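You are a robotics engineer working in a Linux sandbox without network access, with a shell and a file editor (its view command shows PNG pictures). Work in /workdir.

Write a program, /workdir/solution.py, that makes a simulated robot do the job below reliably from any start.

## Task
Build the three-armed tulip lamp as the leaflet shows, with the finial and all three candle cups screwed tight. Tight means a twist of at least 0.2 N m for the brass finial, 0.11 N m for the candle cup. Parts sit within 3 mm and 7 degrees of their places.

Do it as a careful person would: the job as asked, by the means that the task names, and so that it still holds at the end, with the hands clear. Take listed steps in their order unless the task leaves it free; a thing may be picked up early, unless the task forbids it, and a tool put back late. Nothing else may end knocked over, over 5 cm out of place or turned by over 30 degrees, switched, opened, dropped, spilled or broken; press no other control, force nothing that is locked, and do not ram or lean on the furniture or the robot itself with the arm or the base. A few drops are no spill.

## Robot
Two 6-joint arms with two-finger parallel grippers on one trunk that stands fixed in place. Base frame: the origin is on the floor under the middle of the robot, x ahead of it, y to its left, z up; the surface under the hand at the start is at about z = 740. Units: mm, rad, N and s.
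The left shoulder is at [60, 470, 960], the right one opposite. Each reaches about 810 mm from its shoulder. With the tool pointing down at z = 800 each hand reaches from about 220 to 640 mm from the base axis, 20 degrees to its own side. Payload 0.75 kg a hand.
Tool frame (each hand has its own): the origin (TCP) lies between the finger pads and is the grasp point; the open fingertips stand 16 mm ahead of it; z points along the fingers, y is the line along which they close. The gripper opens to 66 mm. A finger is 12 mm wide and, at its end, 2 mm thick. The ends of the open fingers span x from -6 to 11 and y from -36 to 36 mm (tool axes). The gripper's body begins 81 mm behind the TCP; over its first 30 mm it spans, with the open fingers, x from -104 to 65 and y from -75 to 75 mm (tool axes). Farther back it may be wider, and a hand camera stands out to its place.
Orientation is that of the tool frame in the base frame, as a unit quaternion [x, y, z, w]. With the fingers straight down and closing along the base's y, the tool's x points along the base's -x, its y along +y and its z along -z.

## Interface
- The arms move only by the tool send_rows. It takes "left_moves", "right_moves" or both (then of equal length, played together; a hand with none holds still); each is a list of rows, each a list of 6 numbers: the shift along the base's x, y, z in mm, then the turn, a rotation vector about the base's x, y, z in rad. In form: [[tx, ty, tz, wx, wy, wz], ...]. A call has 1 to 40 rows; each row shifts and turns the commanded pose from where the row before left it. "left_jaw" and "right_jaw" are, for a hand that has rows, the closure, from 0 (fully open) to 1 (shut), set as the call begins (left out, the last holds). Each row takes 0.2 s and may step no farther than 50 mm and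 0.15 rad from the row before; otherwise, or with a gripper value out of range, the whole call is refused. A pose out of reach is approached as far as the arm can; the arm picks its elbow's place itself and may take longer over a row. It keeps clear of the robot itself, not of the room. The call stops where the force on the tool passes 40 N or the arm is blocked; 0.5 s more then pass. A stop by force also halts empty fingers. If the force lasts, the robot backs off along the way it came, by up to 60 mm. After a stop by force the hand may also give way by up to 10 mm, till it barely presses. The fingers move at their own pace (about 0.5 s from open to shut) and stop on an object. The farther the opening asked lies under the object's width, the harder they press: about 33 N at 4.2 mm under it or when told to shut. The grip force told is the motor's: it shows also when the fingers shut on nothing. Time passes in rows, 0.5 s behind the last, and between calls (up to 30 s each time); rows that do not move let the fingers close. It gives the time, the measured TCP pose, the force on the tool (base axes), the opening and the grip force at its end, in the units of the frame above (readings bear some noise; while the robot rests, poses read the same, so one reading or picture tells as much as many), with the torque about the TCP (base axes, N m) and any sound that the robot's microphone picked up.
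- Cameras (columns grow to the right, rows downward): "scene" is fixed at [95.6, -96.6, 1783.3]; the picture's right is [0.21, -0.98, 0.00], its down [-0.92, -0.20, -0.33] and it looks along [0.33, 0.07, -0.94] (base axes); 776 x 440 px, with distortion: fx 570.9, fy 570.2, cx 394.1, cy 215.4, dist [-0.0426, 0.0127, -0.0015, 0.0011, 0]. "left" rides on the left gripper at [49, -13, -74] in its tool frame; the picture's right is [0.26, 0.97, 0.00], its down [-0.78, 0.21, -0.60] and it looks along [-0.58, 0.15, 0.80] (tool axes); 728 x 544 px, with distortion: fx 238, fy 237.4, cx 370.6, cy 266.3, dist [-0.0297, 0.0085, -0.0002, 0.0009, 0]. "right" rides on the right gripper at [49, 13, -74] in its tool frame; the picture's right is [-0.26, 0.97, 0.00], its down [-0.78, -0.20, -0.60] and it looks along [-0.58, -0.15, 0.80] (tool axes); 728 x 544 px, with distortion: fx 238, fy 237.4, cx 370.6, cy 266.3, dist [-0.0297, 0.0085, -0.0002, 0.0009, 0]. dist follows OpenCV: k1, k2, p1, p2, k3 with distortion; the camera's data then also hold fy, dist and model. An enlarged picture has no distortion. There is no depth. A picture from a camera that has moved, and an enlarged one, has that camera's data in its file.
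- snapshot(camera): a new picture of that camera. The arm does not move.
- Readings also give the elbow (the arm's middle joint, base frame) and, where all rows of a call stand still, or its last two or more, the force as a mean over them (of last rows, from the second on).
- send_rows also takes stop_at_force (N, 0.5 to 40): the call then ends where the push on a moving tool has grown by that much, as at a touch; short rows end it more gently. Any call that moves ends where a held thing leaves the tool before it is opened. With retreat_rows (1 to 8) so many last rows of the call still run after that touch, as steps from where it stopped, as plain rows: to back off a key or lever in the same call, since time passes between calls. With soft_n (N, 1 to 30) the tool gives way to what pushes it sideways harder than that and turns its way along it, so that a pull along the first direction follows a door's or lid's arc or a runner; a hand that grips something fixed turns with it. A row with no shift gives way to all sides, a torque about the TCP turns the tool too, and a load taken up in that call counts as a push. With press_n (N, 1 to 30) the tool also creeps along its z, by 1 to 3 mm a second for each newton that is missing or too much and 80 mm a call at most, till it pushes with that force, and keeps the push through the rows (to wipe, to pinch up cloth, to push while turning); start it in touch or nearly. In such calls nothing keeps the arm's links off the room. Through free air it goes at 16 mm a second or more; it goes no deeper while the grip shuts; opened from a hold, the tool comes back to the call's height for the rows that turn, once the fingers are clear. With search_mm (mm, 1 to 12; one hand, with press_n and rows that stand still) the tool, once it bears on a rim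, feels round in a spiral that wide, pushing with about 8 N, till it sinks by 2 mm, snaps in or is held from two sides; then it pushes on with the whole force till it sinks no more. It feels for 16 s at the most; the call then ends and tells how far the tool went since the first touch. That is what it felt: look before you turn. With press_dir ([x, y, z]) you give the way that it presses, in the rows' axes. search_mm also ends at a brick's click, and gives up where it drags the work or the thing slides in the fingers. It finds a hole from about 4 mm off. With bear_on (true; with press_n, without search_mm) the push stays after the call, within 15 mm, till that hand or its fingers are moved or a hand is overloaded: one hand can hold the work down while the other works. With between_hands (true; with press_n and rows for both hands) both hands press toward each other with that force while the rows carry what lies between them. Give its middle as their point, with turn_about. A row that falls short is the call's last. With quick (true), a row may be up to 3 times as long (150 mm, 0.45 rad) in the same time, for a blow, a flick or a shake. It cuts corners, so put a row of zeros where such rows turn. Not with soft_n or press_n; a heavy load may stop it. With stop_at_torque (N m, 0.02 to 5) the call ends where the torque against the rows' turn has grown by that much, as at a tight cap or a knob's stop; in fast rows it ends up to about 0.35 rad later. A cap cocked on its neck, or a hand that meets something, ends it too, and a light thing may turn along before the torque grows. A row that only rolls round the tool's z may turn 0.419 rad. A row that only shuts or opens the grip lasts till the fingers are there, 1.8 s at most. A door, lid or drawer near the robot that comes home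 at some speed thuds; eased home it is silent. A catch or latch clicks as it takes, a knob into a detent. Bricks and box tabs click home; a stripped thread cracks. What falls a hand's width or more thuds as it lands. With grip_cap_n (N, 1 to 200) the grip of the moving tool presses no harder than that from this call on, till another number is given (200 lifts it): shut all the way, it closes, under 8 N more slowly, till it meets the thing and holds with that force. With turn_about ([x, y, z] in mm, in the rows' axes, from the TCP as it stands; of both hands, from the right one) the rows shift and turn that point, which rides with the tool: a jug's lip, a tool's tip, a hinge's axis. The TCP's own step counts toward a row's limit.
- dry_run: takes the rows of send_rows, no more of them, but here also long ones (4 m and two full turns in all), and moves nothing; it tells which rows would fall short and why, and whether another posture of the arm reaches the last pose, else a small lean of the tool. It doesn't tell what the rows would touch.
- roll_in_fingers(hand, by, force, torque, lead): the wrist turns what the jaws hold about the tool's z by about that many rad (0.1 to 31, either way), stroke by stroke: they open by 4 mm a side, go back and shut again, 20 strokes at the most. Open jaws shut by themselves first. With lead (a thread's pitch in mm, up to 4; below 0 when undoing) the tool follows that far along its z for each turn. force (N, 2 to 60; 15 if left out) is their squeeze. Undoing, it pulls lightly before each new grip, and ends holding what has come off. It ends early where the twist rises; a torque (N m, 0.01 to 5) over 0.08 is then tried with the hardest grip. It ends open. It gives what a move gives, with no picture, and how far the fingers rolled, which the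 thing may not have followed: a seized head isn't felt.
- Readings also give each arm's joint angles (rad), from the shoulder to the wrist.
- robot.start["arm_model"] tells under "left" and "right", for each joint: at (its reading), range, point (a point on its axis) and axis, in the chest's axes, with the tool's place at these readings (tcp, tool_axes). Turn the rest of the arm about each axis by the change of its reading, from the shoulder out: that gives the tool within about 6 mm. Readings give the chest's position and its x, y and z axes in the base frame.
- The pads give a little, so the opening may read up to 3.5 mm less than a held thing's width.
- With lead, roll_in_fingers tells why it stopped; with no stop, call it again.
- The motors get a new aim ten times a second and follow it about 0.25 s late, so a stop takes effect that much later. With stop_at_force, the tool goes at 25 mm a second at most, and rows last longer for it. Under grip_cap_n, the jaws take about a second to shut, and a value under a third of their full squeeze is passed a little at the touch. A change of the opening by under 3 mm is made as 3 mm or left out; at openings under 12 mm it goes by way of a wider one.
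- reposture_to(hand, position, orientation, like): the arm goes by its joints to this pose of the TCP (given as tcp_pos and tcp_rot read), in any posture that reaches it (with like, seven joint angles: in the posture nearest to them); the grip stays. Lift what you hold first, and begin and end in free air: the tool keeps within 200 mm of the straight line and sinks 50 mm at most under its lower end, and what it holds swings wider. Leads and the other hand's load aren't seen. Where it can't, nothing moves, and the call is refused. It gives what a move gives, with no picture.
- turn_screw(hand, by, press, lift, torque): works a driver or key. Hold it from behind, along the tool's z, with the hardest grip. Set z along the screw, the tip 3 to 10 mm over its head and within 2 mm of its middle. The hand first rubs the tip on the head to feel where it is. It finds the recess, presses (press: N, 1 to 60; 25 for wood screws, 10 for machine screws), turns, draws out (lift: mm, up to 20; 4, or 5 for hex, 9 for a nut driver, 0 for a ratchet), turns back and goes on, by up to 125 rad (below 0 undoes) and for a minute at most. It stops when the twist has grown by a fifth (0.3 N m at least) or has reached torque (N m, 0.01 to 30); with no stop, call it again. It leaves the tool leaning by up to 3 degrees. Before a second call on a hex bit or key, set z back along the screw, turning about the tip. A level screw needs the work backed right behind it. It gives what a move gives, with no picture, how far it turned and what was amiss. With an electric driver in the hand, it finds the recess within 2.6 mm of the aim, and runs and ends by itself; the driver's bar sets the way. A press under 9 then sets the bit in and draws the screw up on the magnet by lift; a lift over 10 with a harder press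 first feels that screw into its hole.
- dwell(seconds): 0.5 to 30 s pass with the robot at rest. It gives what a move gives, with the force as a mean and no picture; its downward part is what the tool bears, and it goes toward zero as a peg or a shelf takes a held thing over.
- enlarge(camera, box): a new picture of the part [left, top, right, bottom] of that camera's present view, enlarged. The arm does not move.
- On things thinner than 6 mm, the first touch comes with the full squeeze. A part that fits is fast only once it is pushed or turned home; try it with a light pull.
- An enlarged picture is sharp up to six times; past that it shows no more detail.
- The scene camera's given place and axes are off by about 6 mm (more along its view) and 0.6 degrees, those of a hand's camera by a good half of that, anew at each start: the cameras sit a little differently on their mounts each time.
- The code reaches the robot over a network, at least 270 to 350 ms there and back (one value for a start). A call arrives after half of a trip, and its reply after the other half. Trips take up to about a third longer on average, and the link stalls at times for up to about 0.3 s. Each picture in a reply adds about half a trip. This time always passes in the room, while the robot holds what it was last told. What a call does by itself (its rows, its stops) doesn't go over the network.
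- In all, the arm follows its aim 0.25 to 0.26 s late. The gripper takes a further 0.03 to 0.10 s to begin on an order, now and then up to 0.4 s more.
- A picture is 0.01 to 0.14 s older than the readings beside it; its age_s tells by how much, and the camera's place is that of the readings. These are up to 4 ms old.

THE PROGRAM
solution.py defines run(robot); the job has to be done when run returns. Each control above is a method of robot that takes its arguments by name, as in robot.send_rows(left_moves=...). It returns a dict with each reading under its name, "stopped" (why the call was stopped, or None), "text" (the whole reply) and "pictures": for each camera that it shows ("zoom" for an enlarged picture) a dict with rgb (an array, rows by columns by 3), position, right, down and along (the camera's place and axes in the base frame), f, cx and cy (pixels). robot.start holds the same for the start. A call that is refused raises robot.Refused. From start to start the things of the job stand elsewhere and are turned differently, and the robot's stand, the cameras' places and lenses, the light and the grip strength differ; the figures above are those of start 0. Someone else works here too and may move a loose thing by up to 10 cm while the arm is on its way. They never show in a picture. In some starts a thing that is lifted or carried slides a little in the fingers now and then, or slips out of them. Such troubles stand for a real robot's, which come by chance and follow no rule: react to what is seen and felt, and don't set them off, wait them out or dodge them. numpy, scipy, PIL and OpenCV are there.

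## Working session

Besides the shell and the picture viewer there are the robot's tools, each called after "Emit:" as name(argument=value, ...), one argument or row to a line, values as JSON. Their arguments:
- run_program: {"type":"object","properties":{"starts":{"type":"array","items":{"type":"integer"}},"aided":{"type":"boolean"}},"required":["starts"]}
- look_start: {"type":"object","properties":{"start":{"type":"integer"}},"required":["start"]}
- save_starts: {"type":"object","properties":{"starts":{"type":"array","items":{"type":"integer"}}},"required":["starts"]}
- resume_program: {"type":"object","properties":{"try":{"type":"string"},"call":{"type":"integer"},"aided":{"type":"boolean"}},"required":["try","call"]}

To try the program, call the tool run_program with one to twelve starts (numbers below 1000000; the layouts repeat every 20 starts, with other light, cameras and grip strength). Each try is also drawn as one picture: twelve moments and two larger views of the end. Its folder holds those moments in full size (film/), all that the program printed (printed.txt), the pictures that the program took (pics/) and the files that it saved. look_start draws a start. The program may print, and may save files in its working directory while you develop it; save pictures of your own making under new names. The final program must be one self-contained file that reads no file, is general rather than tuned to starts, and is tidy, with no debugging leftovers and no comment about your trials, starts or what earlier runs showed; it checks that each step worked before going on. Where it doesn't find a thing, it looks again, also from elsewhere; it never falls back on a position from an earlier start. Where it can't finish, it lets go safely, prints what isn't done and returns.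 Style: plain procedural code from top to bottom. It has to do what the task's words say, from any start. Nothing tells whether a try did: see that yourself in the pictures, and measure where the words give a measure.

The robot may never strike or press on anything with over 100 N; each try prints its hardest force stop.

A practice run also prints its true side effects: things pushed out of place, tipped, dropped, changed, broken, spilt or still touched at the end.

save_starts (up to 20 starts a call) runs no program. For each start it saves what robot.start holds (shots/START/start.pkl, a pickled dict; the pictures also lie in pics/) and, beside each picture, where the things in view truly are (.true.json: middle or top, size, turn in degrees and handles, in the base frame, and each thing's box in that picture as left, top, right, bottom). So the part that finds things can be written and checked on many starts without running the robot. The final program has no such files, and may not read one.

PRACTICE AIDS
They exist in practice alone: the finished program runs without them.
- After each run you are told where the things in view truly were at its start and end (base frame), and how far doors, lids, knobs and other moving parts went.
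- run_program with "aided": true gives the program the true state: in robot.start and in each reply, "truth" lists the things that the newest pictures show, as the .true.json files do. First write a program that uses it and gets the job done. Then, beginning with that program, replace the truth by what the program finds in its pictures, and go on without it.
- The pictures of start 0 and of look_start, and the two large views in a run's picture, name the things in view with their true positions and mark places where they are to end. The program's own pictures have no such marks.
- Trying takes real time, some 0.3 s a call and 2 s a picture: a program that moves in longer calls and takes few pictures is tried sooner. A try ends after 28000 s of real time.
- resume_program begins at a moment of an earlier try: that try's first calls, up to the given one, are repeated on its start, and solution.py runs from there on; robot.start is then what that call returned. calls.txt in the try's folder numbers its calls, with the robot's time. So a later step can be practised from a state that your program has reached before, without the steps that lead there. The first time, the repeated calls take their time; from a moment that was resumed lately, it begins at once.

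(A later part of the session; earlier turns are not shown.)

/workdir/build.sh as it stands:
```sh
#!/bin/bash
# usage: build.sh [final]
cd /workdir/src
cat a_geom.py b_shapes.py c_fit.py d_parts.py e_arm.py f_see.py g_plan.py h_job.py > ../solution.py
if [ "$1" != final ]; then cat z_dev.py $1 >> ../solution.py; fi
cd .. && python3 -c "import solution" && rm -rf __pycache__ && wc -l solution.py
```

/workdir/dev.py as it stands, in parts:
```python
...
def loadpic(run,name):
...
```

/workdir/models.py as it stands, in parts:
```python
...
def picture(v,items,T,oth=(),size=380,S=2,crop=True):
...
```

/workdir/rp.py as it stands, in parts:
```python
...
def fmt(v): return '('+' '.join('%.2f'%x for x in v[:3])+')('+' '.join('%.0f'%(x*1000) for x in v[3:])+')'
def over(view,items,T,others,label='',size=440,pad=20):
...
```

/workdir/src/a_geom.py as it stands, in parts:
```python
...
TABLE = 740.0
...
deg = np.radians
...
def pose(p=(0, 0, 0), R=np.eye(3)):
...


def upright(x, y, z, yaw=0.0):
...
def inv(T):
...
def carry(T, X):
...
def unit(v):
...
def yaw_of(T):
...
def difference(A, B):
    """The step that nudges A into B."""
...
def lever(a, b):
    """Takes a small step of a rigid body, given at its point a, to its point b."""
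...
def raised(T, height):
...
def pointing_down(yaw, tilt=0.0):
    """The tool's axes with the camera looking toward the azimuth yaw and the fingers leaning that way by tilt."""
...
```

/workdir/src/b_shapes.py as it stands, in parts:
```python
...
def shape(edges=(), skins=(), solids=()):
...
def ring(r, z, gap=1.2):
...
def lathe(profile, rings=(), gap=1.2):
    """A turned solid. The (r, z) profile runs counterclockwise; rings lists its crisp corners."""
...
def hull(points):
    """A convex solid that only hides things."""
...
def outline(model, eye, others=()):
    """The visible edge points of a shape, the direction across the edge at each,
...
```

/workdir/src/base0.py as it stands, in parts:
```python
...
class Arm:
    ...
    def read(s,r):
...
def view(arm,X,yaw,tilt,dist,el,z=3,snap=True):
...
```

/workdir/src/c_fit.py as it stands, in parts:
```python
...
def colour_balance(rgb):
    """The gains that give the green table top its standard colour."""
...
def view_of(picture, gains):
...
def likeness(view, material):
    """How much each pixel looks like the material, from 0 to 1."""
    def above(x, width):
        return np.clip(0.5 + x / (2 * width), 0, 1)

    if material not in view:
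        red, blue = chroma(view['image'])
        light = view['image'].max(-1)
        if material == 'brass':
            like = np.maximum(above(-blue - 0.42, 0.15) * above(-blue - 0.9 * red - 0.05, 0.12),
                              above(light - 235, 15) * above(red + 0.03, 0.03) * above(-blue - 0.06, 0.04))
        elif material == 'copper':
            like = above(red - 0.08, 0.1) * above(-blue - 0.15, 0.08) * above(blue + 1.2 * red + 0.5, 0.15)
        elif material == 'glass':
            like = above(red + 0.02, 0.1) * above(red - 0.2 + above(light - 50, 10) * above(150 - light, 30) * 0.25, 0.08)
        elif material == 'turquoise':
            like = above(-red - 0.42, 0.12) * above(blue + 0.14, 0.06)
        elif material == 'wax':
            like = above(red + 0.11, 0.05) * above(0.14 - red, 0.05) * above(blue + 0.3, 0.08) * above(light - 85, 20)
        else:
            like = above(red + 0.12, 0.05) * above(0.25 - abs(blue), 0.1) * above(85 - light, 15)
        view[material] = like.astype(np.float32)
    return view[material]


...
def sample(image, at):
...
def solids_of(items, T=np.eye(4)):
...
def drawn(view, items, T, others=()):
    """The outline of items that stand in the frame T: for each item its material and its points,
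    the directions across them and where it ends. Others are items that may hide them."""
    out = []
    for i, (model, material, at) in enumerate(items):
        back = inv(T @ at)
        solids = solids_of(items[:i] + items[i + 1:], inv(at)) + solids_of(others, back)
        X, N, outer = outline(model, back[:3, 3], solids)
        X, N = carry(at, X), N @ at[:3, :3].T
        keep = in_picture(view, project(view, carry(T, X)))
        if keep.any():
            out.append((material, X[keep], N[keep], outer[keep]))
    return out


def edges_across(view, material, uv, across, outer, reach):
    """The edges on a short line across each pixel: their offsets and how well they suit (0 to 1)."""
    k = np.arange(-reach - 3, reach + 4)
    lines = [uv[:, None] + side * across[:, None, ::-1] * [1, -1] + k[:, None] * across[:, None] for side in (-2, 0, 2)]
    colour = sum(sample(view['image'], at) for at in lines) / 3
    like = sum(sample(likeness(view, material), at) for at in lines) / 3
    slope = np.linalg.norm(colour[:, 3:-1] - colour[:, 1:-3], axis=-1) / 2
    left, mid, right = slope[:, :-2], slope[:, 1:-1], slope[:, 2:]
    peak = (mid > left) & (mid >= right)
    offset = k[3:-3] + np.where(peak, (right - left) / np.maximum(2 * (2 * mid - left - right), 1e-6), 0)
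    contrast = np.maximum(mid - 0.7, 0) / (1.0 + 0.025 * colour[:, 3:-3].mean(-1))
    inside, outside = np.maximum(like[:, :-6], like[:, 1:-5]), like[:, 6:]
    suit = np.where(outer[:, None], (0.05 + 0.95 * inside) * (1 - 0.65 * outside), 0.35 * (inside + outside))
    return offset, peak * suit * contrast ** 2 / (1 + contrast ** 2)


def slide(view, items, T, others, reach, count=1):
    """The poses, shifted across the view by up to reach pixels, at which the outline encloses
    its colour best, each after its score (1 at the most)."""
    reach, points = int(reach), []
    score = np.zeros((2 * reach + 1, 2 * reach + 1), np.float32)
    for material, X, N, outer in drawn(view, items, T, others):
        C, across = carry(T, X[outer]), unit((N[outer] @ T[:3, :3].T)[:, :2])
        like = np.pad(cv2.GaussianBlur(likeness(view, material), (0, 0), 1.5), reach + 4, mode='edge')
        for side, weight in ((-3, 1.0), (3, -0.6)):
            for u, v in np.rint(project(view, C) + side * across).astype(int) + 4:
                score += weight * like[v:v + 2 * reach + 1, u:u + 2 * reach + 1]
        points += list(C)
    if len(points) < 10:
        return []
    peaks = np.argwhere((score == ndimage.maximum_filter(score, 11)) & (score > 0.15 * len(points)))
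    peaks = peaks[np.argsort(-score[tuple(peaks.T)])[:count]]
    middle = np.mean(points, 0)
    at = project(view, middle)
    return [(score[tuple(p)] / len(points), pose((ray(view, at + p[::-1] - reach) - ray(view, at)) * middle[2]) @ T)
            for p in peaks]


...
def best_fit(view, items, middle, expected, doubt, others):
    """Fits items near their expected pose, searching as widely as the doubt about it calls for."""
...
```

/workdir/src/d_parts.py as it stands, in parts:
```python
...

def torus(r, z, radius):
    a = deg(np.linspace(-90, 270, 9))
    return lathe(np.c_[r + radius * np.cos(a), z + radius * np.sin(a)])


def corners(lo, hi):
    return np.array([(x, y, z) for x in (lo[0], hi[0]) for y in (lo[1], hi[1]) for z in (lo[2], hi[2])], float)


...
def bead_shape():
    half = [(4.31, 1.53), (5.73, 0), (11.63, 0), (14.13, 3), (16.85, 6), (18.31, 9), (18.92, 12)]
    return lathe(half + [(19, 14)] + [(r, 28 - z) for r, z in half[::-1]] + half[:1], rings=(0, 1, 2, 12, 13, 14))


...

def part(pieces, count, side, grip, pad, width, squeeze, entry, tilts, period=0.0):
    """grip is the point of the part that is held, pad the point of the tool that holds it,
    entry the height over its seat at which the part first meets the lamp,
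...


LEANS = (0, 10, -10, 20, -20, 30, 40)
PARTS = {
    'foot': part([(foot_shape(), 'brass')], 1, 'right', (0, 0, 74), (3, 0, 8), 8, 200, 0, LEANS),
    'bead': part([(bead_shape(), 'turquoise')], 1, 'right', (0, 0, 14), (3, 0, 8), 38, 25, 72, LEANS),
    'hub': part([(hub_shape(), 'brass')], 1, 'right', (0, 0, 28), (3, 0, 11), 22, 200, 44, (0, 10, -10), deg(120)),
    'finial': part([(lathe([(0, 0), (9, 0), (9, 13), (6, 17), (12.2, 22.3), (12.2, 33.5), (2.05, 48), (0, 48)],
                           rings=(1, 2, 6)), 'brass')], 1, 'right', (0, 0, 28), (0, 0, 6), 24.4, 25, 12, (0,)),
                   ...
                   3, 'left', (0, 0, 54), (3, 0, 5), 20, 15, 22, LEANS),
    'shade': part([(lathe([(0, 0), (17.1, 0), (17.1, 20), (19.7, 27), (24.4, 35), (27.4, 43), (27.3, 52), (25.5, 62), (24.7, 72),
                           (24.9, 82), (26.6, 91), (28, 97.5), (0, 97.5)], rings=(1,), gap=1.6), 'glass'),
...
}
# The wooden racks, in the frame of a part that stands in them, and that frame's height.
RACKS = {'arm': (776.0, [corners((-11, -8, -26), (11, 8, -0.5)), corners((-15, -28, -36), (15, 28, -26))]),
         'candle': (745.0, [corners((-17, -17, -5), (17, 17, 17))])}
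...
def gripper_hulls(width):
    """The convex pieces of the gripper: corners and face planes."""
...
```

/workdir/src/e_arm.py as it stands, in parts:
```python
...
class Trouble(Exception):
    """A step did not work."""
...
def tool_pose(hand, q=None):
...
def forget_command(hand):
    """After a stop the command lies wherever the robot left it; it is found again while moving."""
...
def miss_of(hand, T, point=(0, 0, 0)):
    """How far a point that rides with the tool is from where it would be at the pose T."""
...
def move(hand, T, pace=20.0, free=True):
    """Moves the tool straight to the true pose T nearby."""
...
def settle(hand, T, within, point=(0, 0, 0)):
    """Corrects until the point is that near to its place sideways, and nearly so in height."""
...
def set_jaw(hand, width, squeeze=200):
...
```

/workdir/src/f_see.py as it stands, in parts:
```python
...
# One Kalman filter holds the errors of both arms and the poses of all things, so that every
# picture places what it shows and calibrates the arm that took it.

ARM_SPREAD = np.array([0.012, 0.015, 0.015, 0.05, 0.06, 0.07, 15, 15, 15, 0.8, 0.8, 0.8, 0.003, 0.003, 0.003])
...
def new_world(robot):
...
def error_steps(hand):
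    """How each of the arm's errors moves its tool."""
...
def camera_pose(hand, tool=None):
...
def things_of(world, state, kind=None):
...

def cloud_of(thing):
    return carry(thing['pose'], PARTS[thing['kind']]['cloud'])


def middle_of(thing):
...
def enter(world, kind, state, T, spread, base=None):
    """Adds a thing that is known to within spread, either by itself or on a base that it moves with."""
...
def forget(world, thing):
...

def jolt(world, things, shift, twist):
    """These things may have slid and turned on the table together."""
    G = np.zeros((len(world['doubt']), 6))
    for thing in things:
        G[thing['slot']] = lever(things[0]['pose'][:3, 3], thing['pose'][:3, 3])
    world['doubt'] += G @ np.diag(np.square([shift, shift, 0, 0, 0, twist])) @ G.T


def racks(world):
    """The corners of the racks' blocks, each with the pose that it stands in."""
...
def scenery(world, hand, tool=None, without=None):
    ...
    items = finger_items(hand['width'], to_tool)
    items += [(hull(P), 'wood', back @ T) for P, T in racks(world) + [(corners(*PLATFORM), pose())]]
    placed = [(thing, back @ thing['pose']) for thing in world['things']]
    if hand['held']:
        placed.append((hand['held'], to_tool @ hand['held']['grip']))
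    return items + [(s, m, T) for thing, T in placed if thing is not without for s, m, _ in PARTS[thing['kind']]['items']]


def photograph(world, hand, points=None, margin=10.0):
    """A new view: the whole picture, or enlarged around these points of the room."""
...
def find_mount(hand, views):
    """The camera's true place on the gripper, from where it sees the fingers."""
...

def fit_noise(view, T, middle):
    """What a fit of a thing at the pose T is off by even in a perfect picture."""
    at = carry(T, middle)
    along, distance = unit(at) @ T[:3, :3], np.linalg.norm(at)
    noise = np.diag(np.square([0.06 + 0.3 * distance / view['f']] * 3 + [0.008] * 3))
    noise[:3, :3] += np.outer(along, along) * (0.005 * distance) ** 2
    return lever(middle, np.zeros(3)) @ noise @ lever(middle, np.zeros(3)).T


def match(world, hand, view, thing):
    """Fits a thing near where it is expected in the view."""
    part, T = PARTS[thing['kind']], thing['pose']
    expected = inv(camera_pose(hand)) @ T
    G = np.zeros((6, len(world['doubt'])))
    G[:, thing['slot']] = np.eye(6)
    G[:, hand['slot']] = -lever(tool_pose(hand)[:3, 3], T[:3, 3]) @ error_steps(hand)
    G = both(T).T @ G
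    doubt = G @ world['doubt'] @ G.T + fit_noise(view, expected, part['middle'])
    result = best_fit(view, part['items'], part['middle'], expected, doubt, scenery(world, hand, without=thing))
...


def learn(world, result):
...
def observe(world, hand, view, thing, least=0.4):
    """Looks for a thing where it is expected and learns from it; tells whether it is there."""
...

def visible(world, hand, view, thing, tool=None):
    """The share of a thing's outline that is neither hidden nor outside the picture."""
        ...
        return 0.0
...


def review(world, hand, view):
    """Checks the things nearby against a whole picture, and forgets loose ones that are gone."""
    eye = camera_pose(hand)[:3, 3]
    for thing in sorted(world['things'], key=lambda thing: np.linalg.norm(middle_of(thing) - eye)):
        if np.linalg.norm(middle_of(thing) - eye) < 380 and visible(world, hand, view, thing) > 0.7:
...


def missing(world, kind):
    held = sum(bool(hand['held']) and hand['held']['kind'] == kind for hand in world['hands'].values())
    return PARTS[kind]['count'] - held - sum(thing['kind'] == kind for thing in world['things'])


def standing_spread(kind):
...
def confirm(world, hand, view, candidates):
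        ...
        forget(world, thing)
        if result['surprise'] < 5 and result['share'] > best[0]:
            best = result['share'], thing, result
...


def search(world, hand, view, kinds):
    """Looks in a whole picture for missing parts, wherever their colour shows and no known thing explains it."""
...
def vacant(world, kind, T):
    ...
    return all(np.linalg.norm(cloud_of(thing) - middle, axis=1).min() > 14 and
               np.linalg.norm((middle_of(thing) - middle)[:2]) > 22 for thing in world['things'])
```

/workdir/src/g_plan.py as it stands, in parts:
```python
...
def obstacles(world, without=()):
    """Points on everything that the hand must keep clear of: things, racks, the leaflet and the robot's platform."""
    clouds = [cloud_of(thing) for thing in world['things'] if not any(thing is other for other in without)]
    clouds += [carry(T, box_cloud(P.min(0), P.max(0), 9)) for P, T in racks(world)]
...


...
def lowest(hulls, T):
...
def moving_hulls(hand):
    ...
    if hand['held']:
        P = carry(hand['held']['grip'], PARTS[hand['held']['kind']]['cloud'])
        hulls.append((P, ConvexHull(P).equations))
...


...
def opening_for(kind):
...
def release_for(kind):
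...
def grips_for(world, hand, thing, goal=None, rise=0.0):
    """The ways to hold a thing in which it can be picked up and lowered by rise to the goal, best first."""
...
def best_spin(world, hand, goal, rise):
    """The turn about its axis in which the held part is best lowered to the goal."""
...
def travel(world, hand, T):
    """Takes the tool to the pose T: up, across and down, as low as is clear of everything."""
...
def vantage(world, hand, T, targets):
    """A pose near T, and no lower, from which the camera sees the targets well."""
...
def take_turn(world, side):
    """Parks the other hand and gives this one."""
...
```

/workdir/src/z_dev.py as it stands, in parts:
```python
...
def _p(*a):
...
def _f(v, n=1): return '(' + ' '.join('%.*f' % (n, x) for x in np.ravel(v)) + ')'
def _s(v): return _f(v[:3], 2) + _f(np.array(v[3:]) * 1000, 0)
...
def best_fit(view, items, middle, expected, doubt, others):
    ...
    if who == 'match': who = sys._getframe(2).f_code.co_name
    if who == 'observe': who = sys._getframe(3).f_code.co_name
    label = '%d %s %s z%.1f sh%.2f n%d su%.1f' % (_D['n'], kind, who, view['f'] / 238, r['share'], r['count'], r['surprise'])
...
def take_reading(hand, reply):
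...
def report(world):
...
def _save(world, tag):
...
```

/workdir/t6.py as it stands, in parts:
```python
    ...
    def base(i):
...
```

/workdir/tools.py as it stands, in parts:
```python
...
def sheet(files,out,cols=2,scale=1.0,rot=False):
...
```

View /workdir/v/a.png

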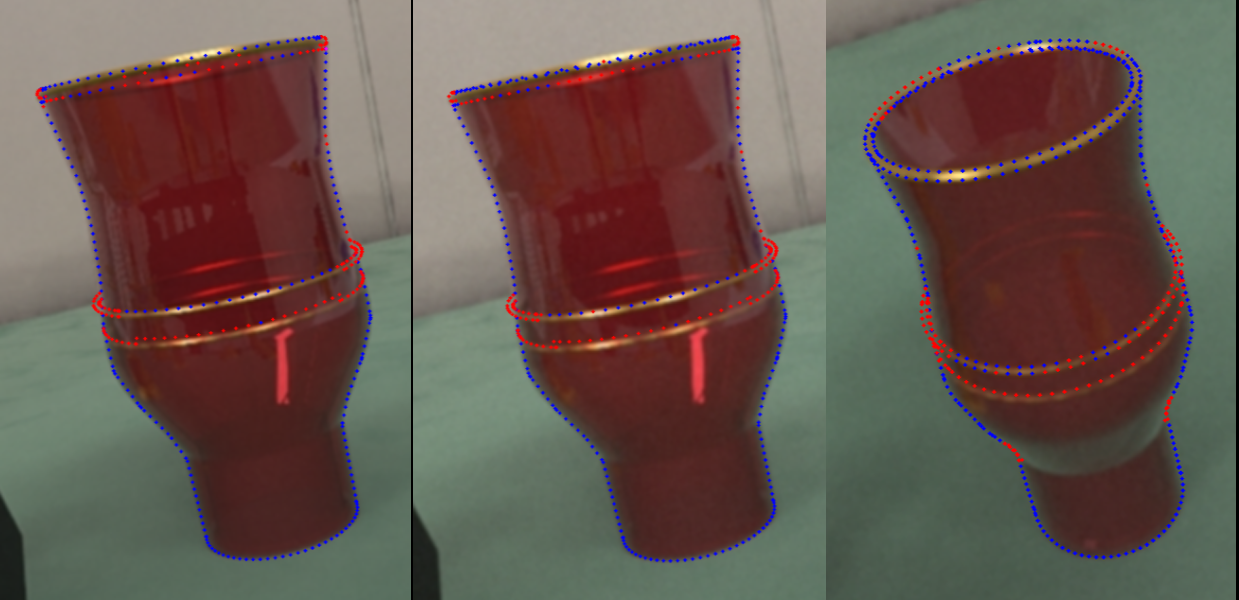

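```bash
cd /workdir && python3 - <<'E'
s=open('/workdir/src/c_fit.py').read()
s=s.replace('''        elif material == 'turquoise':''','''        elif material == 'gilt':
            like = cv2.GaussianBlur(view['image'][..., 1] - 1.1 * view['image'][..., 2], (0, 0), 1.3) / 40
        elif material == 'turquoise':''')
s=s.replace('''    for i, (model, material, at) in enumerate(items):
        back = inv(T @ at)
        solids = solids_of(items[:i] + items[i + 1:], inv(at)) + solids_of(others, back)
        X, N, outer = outline(model, back[:3, 3], solids)
''','''    for model, material, at in items:
        back = inv(T @ at)
        X, N, outer = outline(model, back[:3, 3], solids_of(others, back))
''')
old=s[s.index('def edges_across'):s.index('def slide')]
new='''def edges_across(view, material, uv, across, outer, reach):
    """The edges (for gilt, the thin lines) on a short line across each pixel:
    their offsets and how well they suit (0 to 1)."""
    k = np.arange(-reach - 3, reach + 4)
    lines = [uv[:, None] + side * across[:, None, ::-1] * [1, -1] + k[:, None] * across[:, None] for side in (-2, 0, 2)]
    colour = sum(sample(view['image'], at) for at in lines) / 3
    like = sum(sample(likeness(view, material), at) for at in lines) / 3
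    height = like[:, 2:-2] if material == 'gilt' else np.linalg.norm(colour[:, 3:-1] - colour[:, 1:-3], axis=-1) / 2
    left, mid, right = height[:, :-2], height[:, 1:-1], height[:, 2:]
    peak = (mid > left) & (mid >= right)
    offset = k[3:-3] + np.where(peak, (right - left) / np.maximum(2 * (2 * mid - left - right), 1e-6), 0)
    if material == 'gilt':
        contrast, suit = np.maximum(mid - (like[:, :-6] + like[:, 6:]) / 2 - 0.015, 0) / 0.04, 1.0
    else:
        contrast = np.maximum(mid - 0.7, 0) / (1.0 + 0.025 * colour[:, 3:-3].mean(-1))
        inside, outside = np.maximum(like[:, :-6], like[:, 1:-5]), like[:, 6:]
        suit = np.where(outer[:, None], (0.05 + 0.95 * inside) * (1 - 0.65 * outside), 0.35 * (inside + outside))
    return offset, peak * suit * contrast ** 2 / (1 + contrast ** 2)


'''
s=s.replace(old,new)
s=s.replace('''    for material, X, N, outer in drawn(view, items, T, others):
        C, across = carry(T, X[outer])''','''    for material, X, N, outer in drawn(view, items[:1], T, others):
        C, across = carry(T, X[outer])''')
open('/workdir/src/c_fit.py','w').write(s)
s=open('/workdir/src/d_parts.py').read()
s=s.replace(s[s.index('def torus'):s.index('def corners')],'')
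s=s.replace("[(4.31, 1.53), (5.73, 0), (11.63, 0), (14.13, 3), (16.85, 6), (18.31, 9), (18.92, 12)]","[(4.5, 1.5), (6, 0), (12, 0), (14.5, 3), (17, 6), (18.4, 9), (18.95, 12)]")
old=s[s.index("    'shade': part"):s.index('}\n# The wooden')]
s=s.replace(old,'''    'shade': part(shade_pieces(), 3, 'right', (0, 0, 99), (3, 0, 4), 59, 15, 77, LEANS),
''')
s=s.replace('''def part(pieces''','''def shade_pieces():
    wall = [(0, 0), (17.1, 0), (17.2, 20), (19.8, 27), (24.3, 35), (27.4, 43), (27.3, 52), (25.5, 62), (24.7, 72), (24.9, 82), (26.6, 91)]
    glass = dict(lathe(wall, rings=(1,), gap=1.6), solids=lathe(wall + [(29.5, 99), (0, 99)])['solids'])
    return [(glass, 'glass'), (shape([ring(28.5, 99), ring(27.4, 50.5, 2), ring(26.5, 56.5, 2)]), 'gilt')]


def part(pieces''')
open('/workdir/src/d_parts.py','w').write(s)
s=open('/workdir/src/f_see.py').read()
s=s.replace('''def fit_noise(view, T, middle):
    """What a fit of a thing at the pose T is off by even in a perfect picture."""
    at = carry(T, middle)
    along, distance = unit(at) @ T[:3, :3], np.linalg.norm(at)
    noise = np.diag(np.square([0.06 + 0.3 * distance / view['f']] * 3 + [0.008] * 3))
    noise[:3, :3] += np.outer(along, along) * (0.005 * distance) ** 2
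    return lever(middle, np.zeros(3)) @ noise @ lever(middle, np.zeros(3)).T
''','''def fit_noise(view, T, part):
    """What a fit of a part at the pose T is off by even in a perfect picture."""
    at = carry(T, part['middle'])
    along, distance = unit(at) @ T[:3, :3], np.linalg.norm(at)
    blur = 0.06 + 0.3 * distance / view['f']
    noise = np.diag(np.square([blur] * 3 + [0.005 + 0.7 * blur / part['radius']] * 3))
    noise[:3, :3] += np.outer(along, along) * (distance * (0.002 + blur / part['radius'])) ** 2
    return lever(part['middle'], np.zeros(3)) @ noise @ lever(part['middle'], np.zeros(3)).T
''').replace("fit_noise(view, expected, part['middle'])","fit_noise(view, expected, part)")
s=s.replace('''        if result['surprise'] < 5 and result['share'] > best[0]:''','''        if result['surprise'] < 5 and result['share'] > best[0] and vacant(world, guess['kind'], camera_pose(hand) @ result['pose']):''')
s=s.replace('''    items += [(hull(P), 'wood', back @ T)''','''    items += [(hull(P), 'wood', back @ T)''')
s=s.replace('''    if hand['held']:
        placed''','''    if hand['held']:
        placed''')
open('/workdir/src/f_see.py','w').write(s)
E
cat > t10.py <<'E'
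from rp import *
ims=[]
g=colour_balance(loadpic((9,0),'000_right')['rgb'])
import pickle
for run,name in (((9,0),'352_zoom'),((9,0),'361_zoom'),((9,20),'351_zoom'),((9,20),'360_zoom')):
    v=view_of(loadpic(run,name),colour_balance(loadpic(run,'000_right')['rgb']));p=PARTS['shade']
    T=inv(v['told'])@upright(496,-455,740)
    d=lever(p['middle'],np.zeros(3))@np.diag(np.square([8,8,8,.05,.05,.001]))@lever(p['middle'],np.zeros(3)).T
    r=best_fit(v,p['items'],p['middle'],T,d,[]);print(r['share'],r['surprise'],fmt(r['step']))
    ims.append(over(v,p['items'],r['pose'],[],size=470))
sheet(ims,'v/a.png',4)
E
python3 t10.py
```

```text
0.739179729753971 3.103075385499846 (17.68 -2.62 10.52)(-59 -99 0)
0.672159549616977 3.2227643067673712 (3.11 -25.18 -3.29)(-90 11 0)
0.6622858625537525 3.0363724058013695 (18.06 -2.40 13.55)(-51 -71 0)
0.466981567238995 0.820070985384184 (-4.57 -0.64 -2.48)(-11 31 -0)
```

View /workdir/v/a.png

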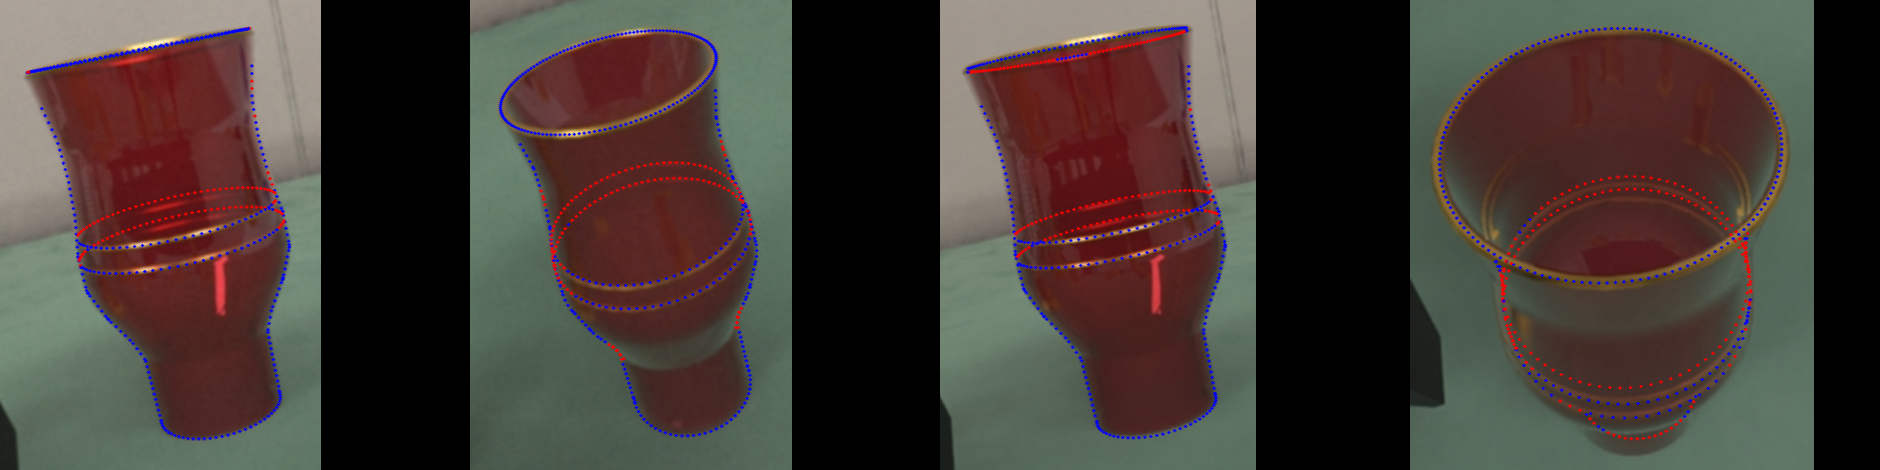

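```bash
cd /workdir && python3 - <<'E'
s=open('/workdir/src/c_fit.py').read()
s=s.replace("out.append((material, X[keep], N[keep], outer[keep]))","out.append((material, X[keep], N[keep], outer[keep] | (material == 'gilt')))")
open('/workdir/src/c_fit.py','w').write(s)

s=open('/workdir/src/f_see.py').read()
s=s.replace('''# picture places what it shows and calibrates the arm that took it.
''','''# picture places what it shows and calibrates the arm that took it. A thing is 'loose' on the
# table, 'built' into the lamp, or 'held'; the pose of a held thing is given in the tool's frame.
''')
s=s.replace('''def cloud_of(thing):''','''def standing(world):
    return [thing for thing in world['things'] if thing['state'] != 'held']


def cloud_of(thing):''')
s=s.replace('''def jolt(world, things, shift, twist):
    """These things may have slid and turned on the table together."""
    G = np.zeros((len(world['doubt']), 6))
    for thing in things:
        G[thing['slot']] = lever(things[0]['pose'][:3, 3], thing['pose'][:3, 3])
    world['doubt'] += G @ np.diag(np.square([shift, shift, 0, 0, 0, twist])) @ G.T
''','''def loosen(world, things, spread, about):
    """These things may have shifted and turned together about a point, by about spread."""
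    G = np.zeros((len(world['doubt']), 6))
    for thing in things:
        G[thing['slot']] = lever(about, thing['pose'][:3, 3])
    world['doubt'] = world['doubt'] + G @ np.diag(np.square(spread)) @ G.T
''')
s=s.replace('''    placed = [(thing, back @ thing['pose']) for thing in world['things']]
    if hand['held']:
        placed.append((hand['held'], to_tool @ hand['held']['grip']))
''','''    placed = [(thing, back @ thing['pose']) for thing in standing(world)]
    if hand['held']:
        placed.append((hand['held'], to_tool @ hand['held']['pose']))
''')
s=s.replace('''    expected = inv(camera_pose(hand)) @ T
    G = np.zeros((6, len(world['doubt'])))
    G[:, thing['slot']] = np.eye(6)
    G[:, hand['slot']] = -lever(tool_pose(hand)[:3, 3], T[:3, 3]) @ error_steps(hand)
''','''    expected = inv(hand['mount'] if thing['state'] == 'held' else camera_pose(hand)) @ T
    G = np.zeros((6, len(world['doubt'])))
    G[:, thing['slot']] = np.eye(6)
    if thing['state'] != 'held':
        G[:, hand['slot']] = -lever(tool_pose(hand)[:3, 3], T[:3, 3]) @ error_steps(hand)
''')
s=s.replace("for thing in sorted(world['things'], key","for thing in sorted(standing(world), key")
s=s.replace('''    held = sum(bool(hand['held']) and hand['held']['kind'] == kind for hand in world['hands'].values())
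    return PARTS[kind]['count'] - held - sum''','''    return PARTS[kind]['count'] - sum''')
s=s.replace("> 22 for thing in world['things'])","> 22 for thing in standing(world))")
s=s.replace('''def visible(world''','''def observe_moved(world, hand, view, thing, along, spread, about, least=0.35):
    """Like observe, for a thing that has most likely stayed put but may have moved by spread, along with others."""
    before, still = world['doubt'], match(world, hand, view, thing)
    loosen(world, along, spread, about)
    result = match(world, hand, view, thing)
    if result['share'] < still['share'] + 0.04 and still['surprise'] < 3.5:
        world['doubt'], result = before, still
    if result['count'] < 30 or result['share'] < least or result['surprise'] > 6:
        world['doubt'] = before
        return False
    learn(world, result)
    return True


def visible(world''')
open('/workdir/src/f_see.py','w').write(s)
s=open('/workdir/src/g_plan.py').read()
s=s.replace("for thing in world['things'] if not any","for thing in standing(world) if not any")
s=s.replace("P = carry(hand['held']['grip'], PARTS[hand['held']['kind']]['cloud'])","P = cloud_of(hand['held'])").replace("hand['held']['grip']","hand['held']['pose']")
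open('/workdir/src/g_plan.py','w').write(s)
s=open('/workdir/src/z_dev.py').read()
s=s.replace("if who == 'observe':","if who.startswith('observe'):")
open('/workdir/src/z_dev.py','w').write(s)
E
cat > src/h_job.py <<'E'


# ---------------------------------------------------------------- looking round

# Where the hands look from: x, y (mirrored for the left hand), z, azimuth and tilt in degrees.
LOOKOUTS = [(360, -200, 960, 50, 0), (300, -330, 960, 0, 0), (480, -260, 990, 0, -10), (480, -460, 990, -20, -10),
            (300, -400, 960, 110, -10), (330, -480, 960, -40, 0), (330, -100, 960, 60, -10), (470, -150, 990, 20, -10),
            (280, -230, 960, -60, 0), (560, -350, 990, 20, 0)]


def lookout(world, hand, k):
    x, y, z, yaw, tilt = LOOKOUTS[k]
    mirror = -np.sign(hand['points'][1, 1])
    travel(world, hand, pose((x, mirror * y, z), pointing_down(deg(mirror * yaw), deg(tilt))))
    return photograph(world, hand)


def survey(world, side, kinds, least=0):
    """Looks round until no part of these kinds is missing."""
    hand = take_turn(world, side)
    for k in range(len(LOOKOUTS)):
        if k >= least and not any(missing(world, kind) for kind in kinds):
            break
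        view = lookout(world, hand, k)
        review(world, hand, view)
        search(world, hand, view, kinds)


# ---------------------------------------------------------------- picking up and putting down

def held_cloud(hand):
    return carry(tool_pose(hand), cloud_of(hand['held']))


def check_grip(world, hand, view):
    """Finds how the held part lies in the fingers now."""
    held = hand['held']
    part = PARTS[held['kind']]
    loosen(world, [held], (0.1, 0.05, 0.2, 0.001, 0.003, 0.001), part['pad'])
    if hand['width'] < part['width'] - 6 or not observe_moved(world, hand, view, held, [held], (2, 0.3, 4, 0.02, 0.1, 0.02), part['pad'], 0.3):
        raise Trouble(f"the {held['kind']} is not where it should be in the fingers")


def pick_up(world, hand, thing, goal=None, rise=0.0):
    """Grips a loose thing in a way that suits its goal."""
    kind, part = thing['kind'], PARTS[thing['kind']]
    grips = grips_for(world, hand, thing, goal, rise)
    if not grips:
        raise Trouble(f'there is no way to take the {kind}')
    grip = grips[0]
    over = max(part['cloud'][:, 2].max() - lowest(gripper_hulls(66), grip), 0)
    set_jaw(hand, opening_for(kind))
    travel(world, hand, vantage(world, hand, raised(thing['pose'] @ grip, over + 20), [thing]))
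    review(world, hand, photograph(world, hand))
    if not any(thing is other for other in world['things']) or not observe(world, hand, photograph(world, hand, cloud_of(thing)), thing):
        raise Trouble(f'the {kind} is no longer where it was')
    T = thing['pose'] @ grip
    travel(world, hand, raised(T, over + 6))
    settle(hand, raised(T, over + 6), 0.8)
    if over > 25:
        move(hand, raised(T, 12), 10)
    move(hand, T, 8)
    settle(hand, T, 0.6)
    set_jaw(hand, 0, part['squeeze'])
    if kind in RACKS:
        world['emptied'].append(dict(thing))
    in_hand = inv(tool_pose(hand)) @ thing['pose']
    in_hand[1, 3] -= carry(in_hand, part['grip'])[1]
    forget(world, thing)
    hand['held'] = enter(world, kind, 'held', in_hand, np.zeros(6))
    loosen(world, [hand['held']], (0.5, 0.25, 0.6, 0.006, 0.008, 0.015), part['pad'])
    check_grip(world, hand, photograph(world, hand, held_cloud(hand)))


def lift(hand, height):
    move(hand, raised(tool_pose(hand), height), 8, free=False)


def let_go(world, hand, state, T, spread, base=None):
    """Opens the fingers and draws them off the part, which is expected to stay at the pose T."""
    held = hand['held']
    set_jaw(hand, release_for(held['kind']))
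    forget(world, held)
    hand['held'] = None
    thing = enter(world, held['kind'], state, T, spread, base)
    rise = max(cloud_of(thing)[:, 2].max() - lowest(gripper_hulls(66), tool_pose(hand)), 0) + 14
    move(hand, raised(tool_pose(hand), rise), 10)
    return thing


def set_down(world, hand, T):
    """Stands the held part on the table at the pose T, from just over it."""
    kind, tool = hand['held']['kind'], T @ inv(hand['held']['pose'])
    move(hand, raised(tool, 5), 8)
    settle(hand, raised(tool, 5), 1.0)
    move(hand, raised(tool, -1), 4, free=False)
    thing = let_go(world, hand, 'loose', T, (2.5, 2.5, *standing_spread(kind)[2:]))
    set_jaw(hand, 66)
    travel(world, hand, vantage(world, hand, raised(tool_pose(hand), 15), [thing]))
    if not observe(world, hand, photograph(world, hand, cloud_of(thing)), thing):
        forget(world, thing)
        raise Trouble(f'the {kind} does not stand where it was put')
    return thing


# ---------------------------------------------------------------- building

def lamp_axis(world):
    return things_of(world, 'built', 'foot')[0]['pose'][:3, 3]


def look_at_lamp(world, hand, targets):
    """Takes a close look at these parts of the lamp, which may have been nudged; tells whether the first is seen."""
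    lamp = things_of(world, 'built')
    points = np.vstack([cloud_of(thing) for thing in targets])
    points = points[points[:, 2] > points[:, 2].max() - 75]
    view = photograph(world, hand, points)
    seen = observe_moved(world, hand, view, targets[0], lamp, (2.5, 2.5, 0, 0, 0, 0.04), lamp_axis(world))
    for thing in targets[1:]:
        observe(world, hand, view, thing)
    return seen


def lower(hand, T, start, end):
    """Lowers the tool in short steps from start to end over the pose T; gives the height that it gets to."""
    for height in np.linspace(start, end, int((start - end) / 6.5) + 2)[1:]:
        move(hand, raised(T, height), 4, free=False)
        reached = -miss_of(hand, T)[2]
        if reached > height + 2.2:
            break
    return reached


def insert(world, hand, base, seat, targets):
    """Brings the held part into its seat on the base (a screw: onto the start of its thread)."""
    held = hand['held']
    kind, entry = held['kind'], PARTS[held['kind']]['entry']
    seat = seat @ best_spin(world, hand, base['pose'] @ seat, entry + 12)
    depth = entry - 2.5 if kind in TIGHT else -0.7
    for attempt in range(5):
        travel(world, hand, vantage(world, hand, raised(base['pose'] @ seat @ inv(held['pose']), entry + 12), targets))
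        check_grip(world, hand, photograph(world, hand, held_cloud(hand)))
        if not look_at_lamp(world, hand, targets):
            continue
        T = base['pose'] @ seat @ inv(held['pose'])
        tip = carry(held['pose'], (0, 0, PARTS[kind]['cloud'][:, 2].min()))
        travel(world, hand, raised(T, entry + 10))
        for height, within in ((10, 0.6), (6, 0.4), (2.5, 0.3)):
            if height < 10:
                move(hand, raised(T, entry + height), 5)
            settle(hand, raised(T, entry + height), within, tip)
        reached = lower(hand, T, entry + 2.5, depth)
        if kind in TIGHT or reached < 1.8:
            return seat
        move(hand, raised(T, entry + 12), 8, free=False)
    raise Trouble(f'the {kind} does not go into its place')


TIGHT = {'finial': 0.2, 'cup': 0.11}


def screw(world, hand):
    kind = hand['held']['kind']
    for _ in range(6):
        reply = hand['robot'].roll_in_fingers(hand=hand['side'], by=31, force=15, torque=1.4 * TIGHT[kind], lead=1.25)
        take_reading(hand, reply)
        forget_command(hand)
        _p(reply['text'][-1500:], _f(tool_pose(hand)[:3, 3]))
        photograph(world, hand)
        if 'twist' in reply['text']:
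            break


def mount(world, kind, base, seat, targets):
    """Takes a loose part of this kind and fits it to the lamp."""
    hand = take_turn(world, PARTS[kind]['side'])
    thing = min(things_of(world, 'loose', kind), key=lambda thing: np.linalg.norm(middle_of(thing) - lamp_axis(world)))
    pick_up(world, hand, thing, base['pose'] @ seat, PARTS[kind]['entry'] + 12)
    lift(hand, 30)
    seat = insert(world, hand, base, seat, targets)
    _save(world, 'in_' + kind)
    if kind in TIGHT:
        screw(world, hand)
    else:
        check_grip(world, hand, photograph(world, hand, held_cloud(hand)))
        _p('SEATED', kind, _s(difference(base['pose'] @ seat, tool_pose(hand) @ hand['held']['pose'])))
    thing = let_go(world, hand, 'built', base['pose'] @ seat, PLAY[kind], base)
    loosen(world, things_of(world, 'built'), (0.5, 0.5, 0, 0, 0, 0.008), lamp_axis(world))
    set_jaw(hand, 66)
    travel(world, hand, vantage(world, hand, raised(tool_pose(hand), 5), [thing]))
    review(world, hand, photograph(world, hand))
    seen = look_at_lamp(world, hand, [thing, base])
    _p('BUILT', kind, seen, _s(difference(base['pose'] @ seat, thing['pose'])))
    _save(world, 'done_' + kind)
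    return thing


PLAY = {'bead': (0.4, 0.4, 0.2, 0.002, 0.002, 0.001), 'hub': (0.4, 0.4, 0.2, 0.003, 0.003, 0.04), 'finial': (0.2, 0.2, 0.4, 0.002, 0.002, 0.001),
        'arm': (0.7, 0.7, 0.3, 0.02, 0.02, 0.03), 'pan': (0.4, 0.4, 0.3, 0.004, 0.004, 0.001), 'cup': (0.2, 0.2, 0.4, 0.003, 0.003, 0.001),
        'candle': (0.5, 0.5, 1.0, 0.02, 0.02, 0.001), 'shade': (0.8, 0.8, 0.5, 0.01, 0.01, 0.001)}


def choose_site(world):
    """Where the lamp is to stand, and the direction of its first arm, so that both hands reach all its studs."""
    fixed = np.vstack([cloud_of(thing) for thing in things_of(world, 'loose', 'arm')] + [carry(T, P) for P, T in racks(world)])
    left, right = (world['hands'][side]['points'][1, :2] for side in ('left', 'right'))
    options = []
    for x in (275, 290, 305):
        for y in np.arange(-140, 20, 5):
            if np.linalg.norm(fixed[:, :2] - (x, y), axis=1).min() < 68 + 16:
                continue
            for yaw in deg(np.arange(15, 100, 5)):
                around = yaw + deg([0, 120, 240])
                studs = (x, y) + 95 * np.c_[np.cos(around), np.sin(around)]
                far_left, far_right = (np.linalg.norm(studs - shoulder, axis=1).max() for shoulder in (left, right))
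                options.append((far_left + 5 * max(far_right - 560, 0), (x, y, yaw)))
    return min(options)[1]


def move_foot(world, site):
    hand, foot = take_turn(world, 'right'), things_of(world, 'loose', 'foot')[0]
    goal = upright(site[0], site[1], TABLE)
    pick_up(world, hand, foot, goal, 80)
    goal = goal @ best_spin(world, hand, goal, 80)
    T = raised(tool_pose(hand), 10)
    move(hand, T, 4)
    settle(hand, T, 1.5)
    move(hand, raised(goal @ inv(hand['held']['pose']), 10), 8)
    foot = set_down(world, hand, goal)
    foot['state'] = 'built'
    _save(world, 'done_foot')
    return foot


def build(world):
    site = world.setdefault('site', choose_site(world))
    _p('site', _f(site, 2))
    built = lambda kind: things_of(world, 'built', kind)
    if not built('foot'):
        move_foot(world, site)
    foot = built('foot')[0]
    if not built('bead'):
        mount(world, 'bead', foot, pose((0, 0, 60)), [foot])
    if not built('hub'):
        mount(world, 'hub', foot, upright(0, 0, 88, site[2] - yaw_of(foot['pose'])), [foot] + built('bead'))
    hub = built('hub')[0]
    if not built('finial'):
        mount(world, 'finial', foot, pose((0, 0, 120)), [hub, foot])
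    for k in range(len(built('arm')), 3):
        mount(world, 'arm', hub, upright(0, 0, 0, k * deg(120)) @ pose((24, 0, 20)), [hub])
    for arm in built('arm')[len(built('pan')):]:
        mount(world, 'pan', arm, pose((71, 0, 21)), [arm])
    for arm, pan in list(zip(built('arm'), built('pan')))[len(built('cup')):]:
        mount(world, 'cup', arm, pose((71, 0, 24)), [pan, arm])
    for cup in built('cup')[len(built('candle')):]:
        mount(world, 'candle', cup, pose((0, 0, 16)), [cup])
    for cup, candle in list(zip(built('cup'), built('candle')))[len(built('shade')):]:
        mount(world, 'shade', cup, pose((0, 0, 16)), [cup, candle])


def run(robot):
    world = new_world(robot)
    for side in ('left', 'right'):
        hand = take_turn(world, side)
        find_mount(hand, [lookout(world, hand, k) for k in (1, 0)])
        survey(world, side, [kind for kind in PARTS if PARTS[kind]['side'] == side], 5)
    _save(world, 'survey')
    report(world)
    try:
        build(world)
    finally:
        report(world)
E
./build.sh
```

```text
1540 solution.py
```

Emit:
run_program(
  starts=[0],
)

```text
start 0: the program ran to its end; ended at 198 s after 100 calls; force stops 0; side effects: none; picture: runs/012_start0/film.png
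truly, at the start (base frame, mm): lamp foot middle [390.0, -103.0, 806.0], turned -58.0 degrees; turquoise bead middle [220.0, -253.0, 754.0], turned -97.0 degrees; lamp hub middle [286.0, -383.0, 756.0], turned -64.0 degrees; lamp arm middle [260.0, 165.0, 782.0], turned -90.0 degrees; drip pan middle [450.0, 63.0, 746.0], turned -98.0 degrees; short candle middle [530.0, 240.0, 780.0], turned -90.0 degrees; tulip shade middle [609.0, -256.0, 790.0], turned -112.0 degrees; lamp arm middle [315.0, 165.0, 782.0], turned -90.0 degrees; drip pan middle [434.0, 165.0, 746.0], turned -91.0 degrees; short candle middle [530.0, 180.0, 780.0], turned -90.0 degrees; tulip shade middle [484.0, -261.0, 790.0], turned -59.0 degrees; lamp arm middle [370.0, 165.0, 782.0], turned -90.0 degrees; drip pan middle [437.0, 309.0, 746.0], turned -114.0 degrees; short candle middle [530.0, 120.0, 780.0], turned -90.0 degrees; tulip shade middle [496.0, -455.0, 790.0], turned -88.0 degrees; brass finial middle [266.0, -463.0, 764.0], turned -77.0 degrees
truly, at the end (base frame, mm): lamp foot middle [390.0, -103.0, 806.0], turned -58.0 degrees; turquoise bead middle [220.0, -253.0, 754.0], turned -97.0 degrees; lamp arm middle [260.0, 165.0, 782.0], turned -90.0 degrees; drip pan middle [450.0, 63.0, 746.0], turned -98.0 degrees; short candle middle [530.0, 240.0, 780.0], turned -90.0 degrees; tulip shade middle [609.0, -256.0, 790.0], turned -112.0 degrees; lamp arm middle [315.0, 165.0, 782.0], turned -90.0 degrees; drip pan middle [434.0, 165.0, 746.0], turned -91.0 degrees; short candle middle [530.0, 180.0, 780.0], turned -90.0 degrees; tulip shade middle [484.0, -261.0, 790.0], turned -59.0 degrees; lamp arm middle [370.0, 165.0, 782.0], turned -90.0 degrees; drip pan middle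 [437.0, 309.0, 746.0], turned -114.0 degrees; short candle middle [530.0, 120.0, 780.0], turned -90.0 degrees; tulip shade middle [496.0, -455.0, 790.0], turned -88.0 degrees; candle cup middle [388.0, -287.0, 759.0], turned -121.0 degrees; candle cup middle [504.0, -363.0, 759.0], turned -64.0 degrees
"solution.py", line 1449, in run
    survey(world, side, [kind for kind in PARTS if PARTS[kind]['side'] == side], 5)
    ~~~~~~^^^^^^^^^^^^^^^^^^^^^^^^^^^^^^^^^^^^^^^^^^^^^^^^^^^^^^^^^^^^^^^^^^^^^^^^^
  File "solution.py", line 1207, in survey
    view = lookout(world, hand, k)
  File "solution.py", line 1197, in lookout
    travel(world, hand, pose((x, mirror * y, z), pointing_down(deg(mirror * yaw), deg(tilt))))
    ~~~~~~^^^^^^^^^^^^^^^^^^^^^^^^^^^^^^^^^^^^^^^^^^^^^^^^^^^^^^^^^^^^^^^^^^^^^^^^^^^^^^^^^^^^
  File "solution.py", line 1134, in travel
    raise Trouble(f"the {hand['side']} hand can't reach {T[:3, 3].round()}")
<run_path>.Trouble: the right hand can't reach [ 470. -150.  990.]
```

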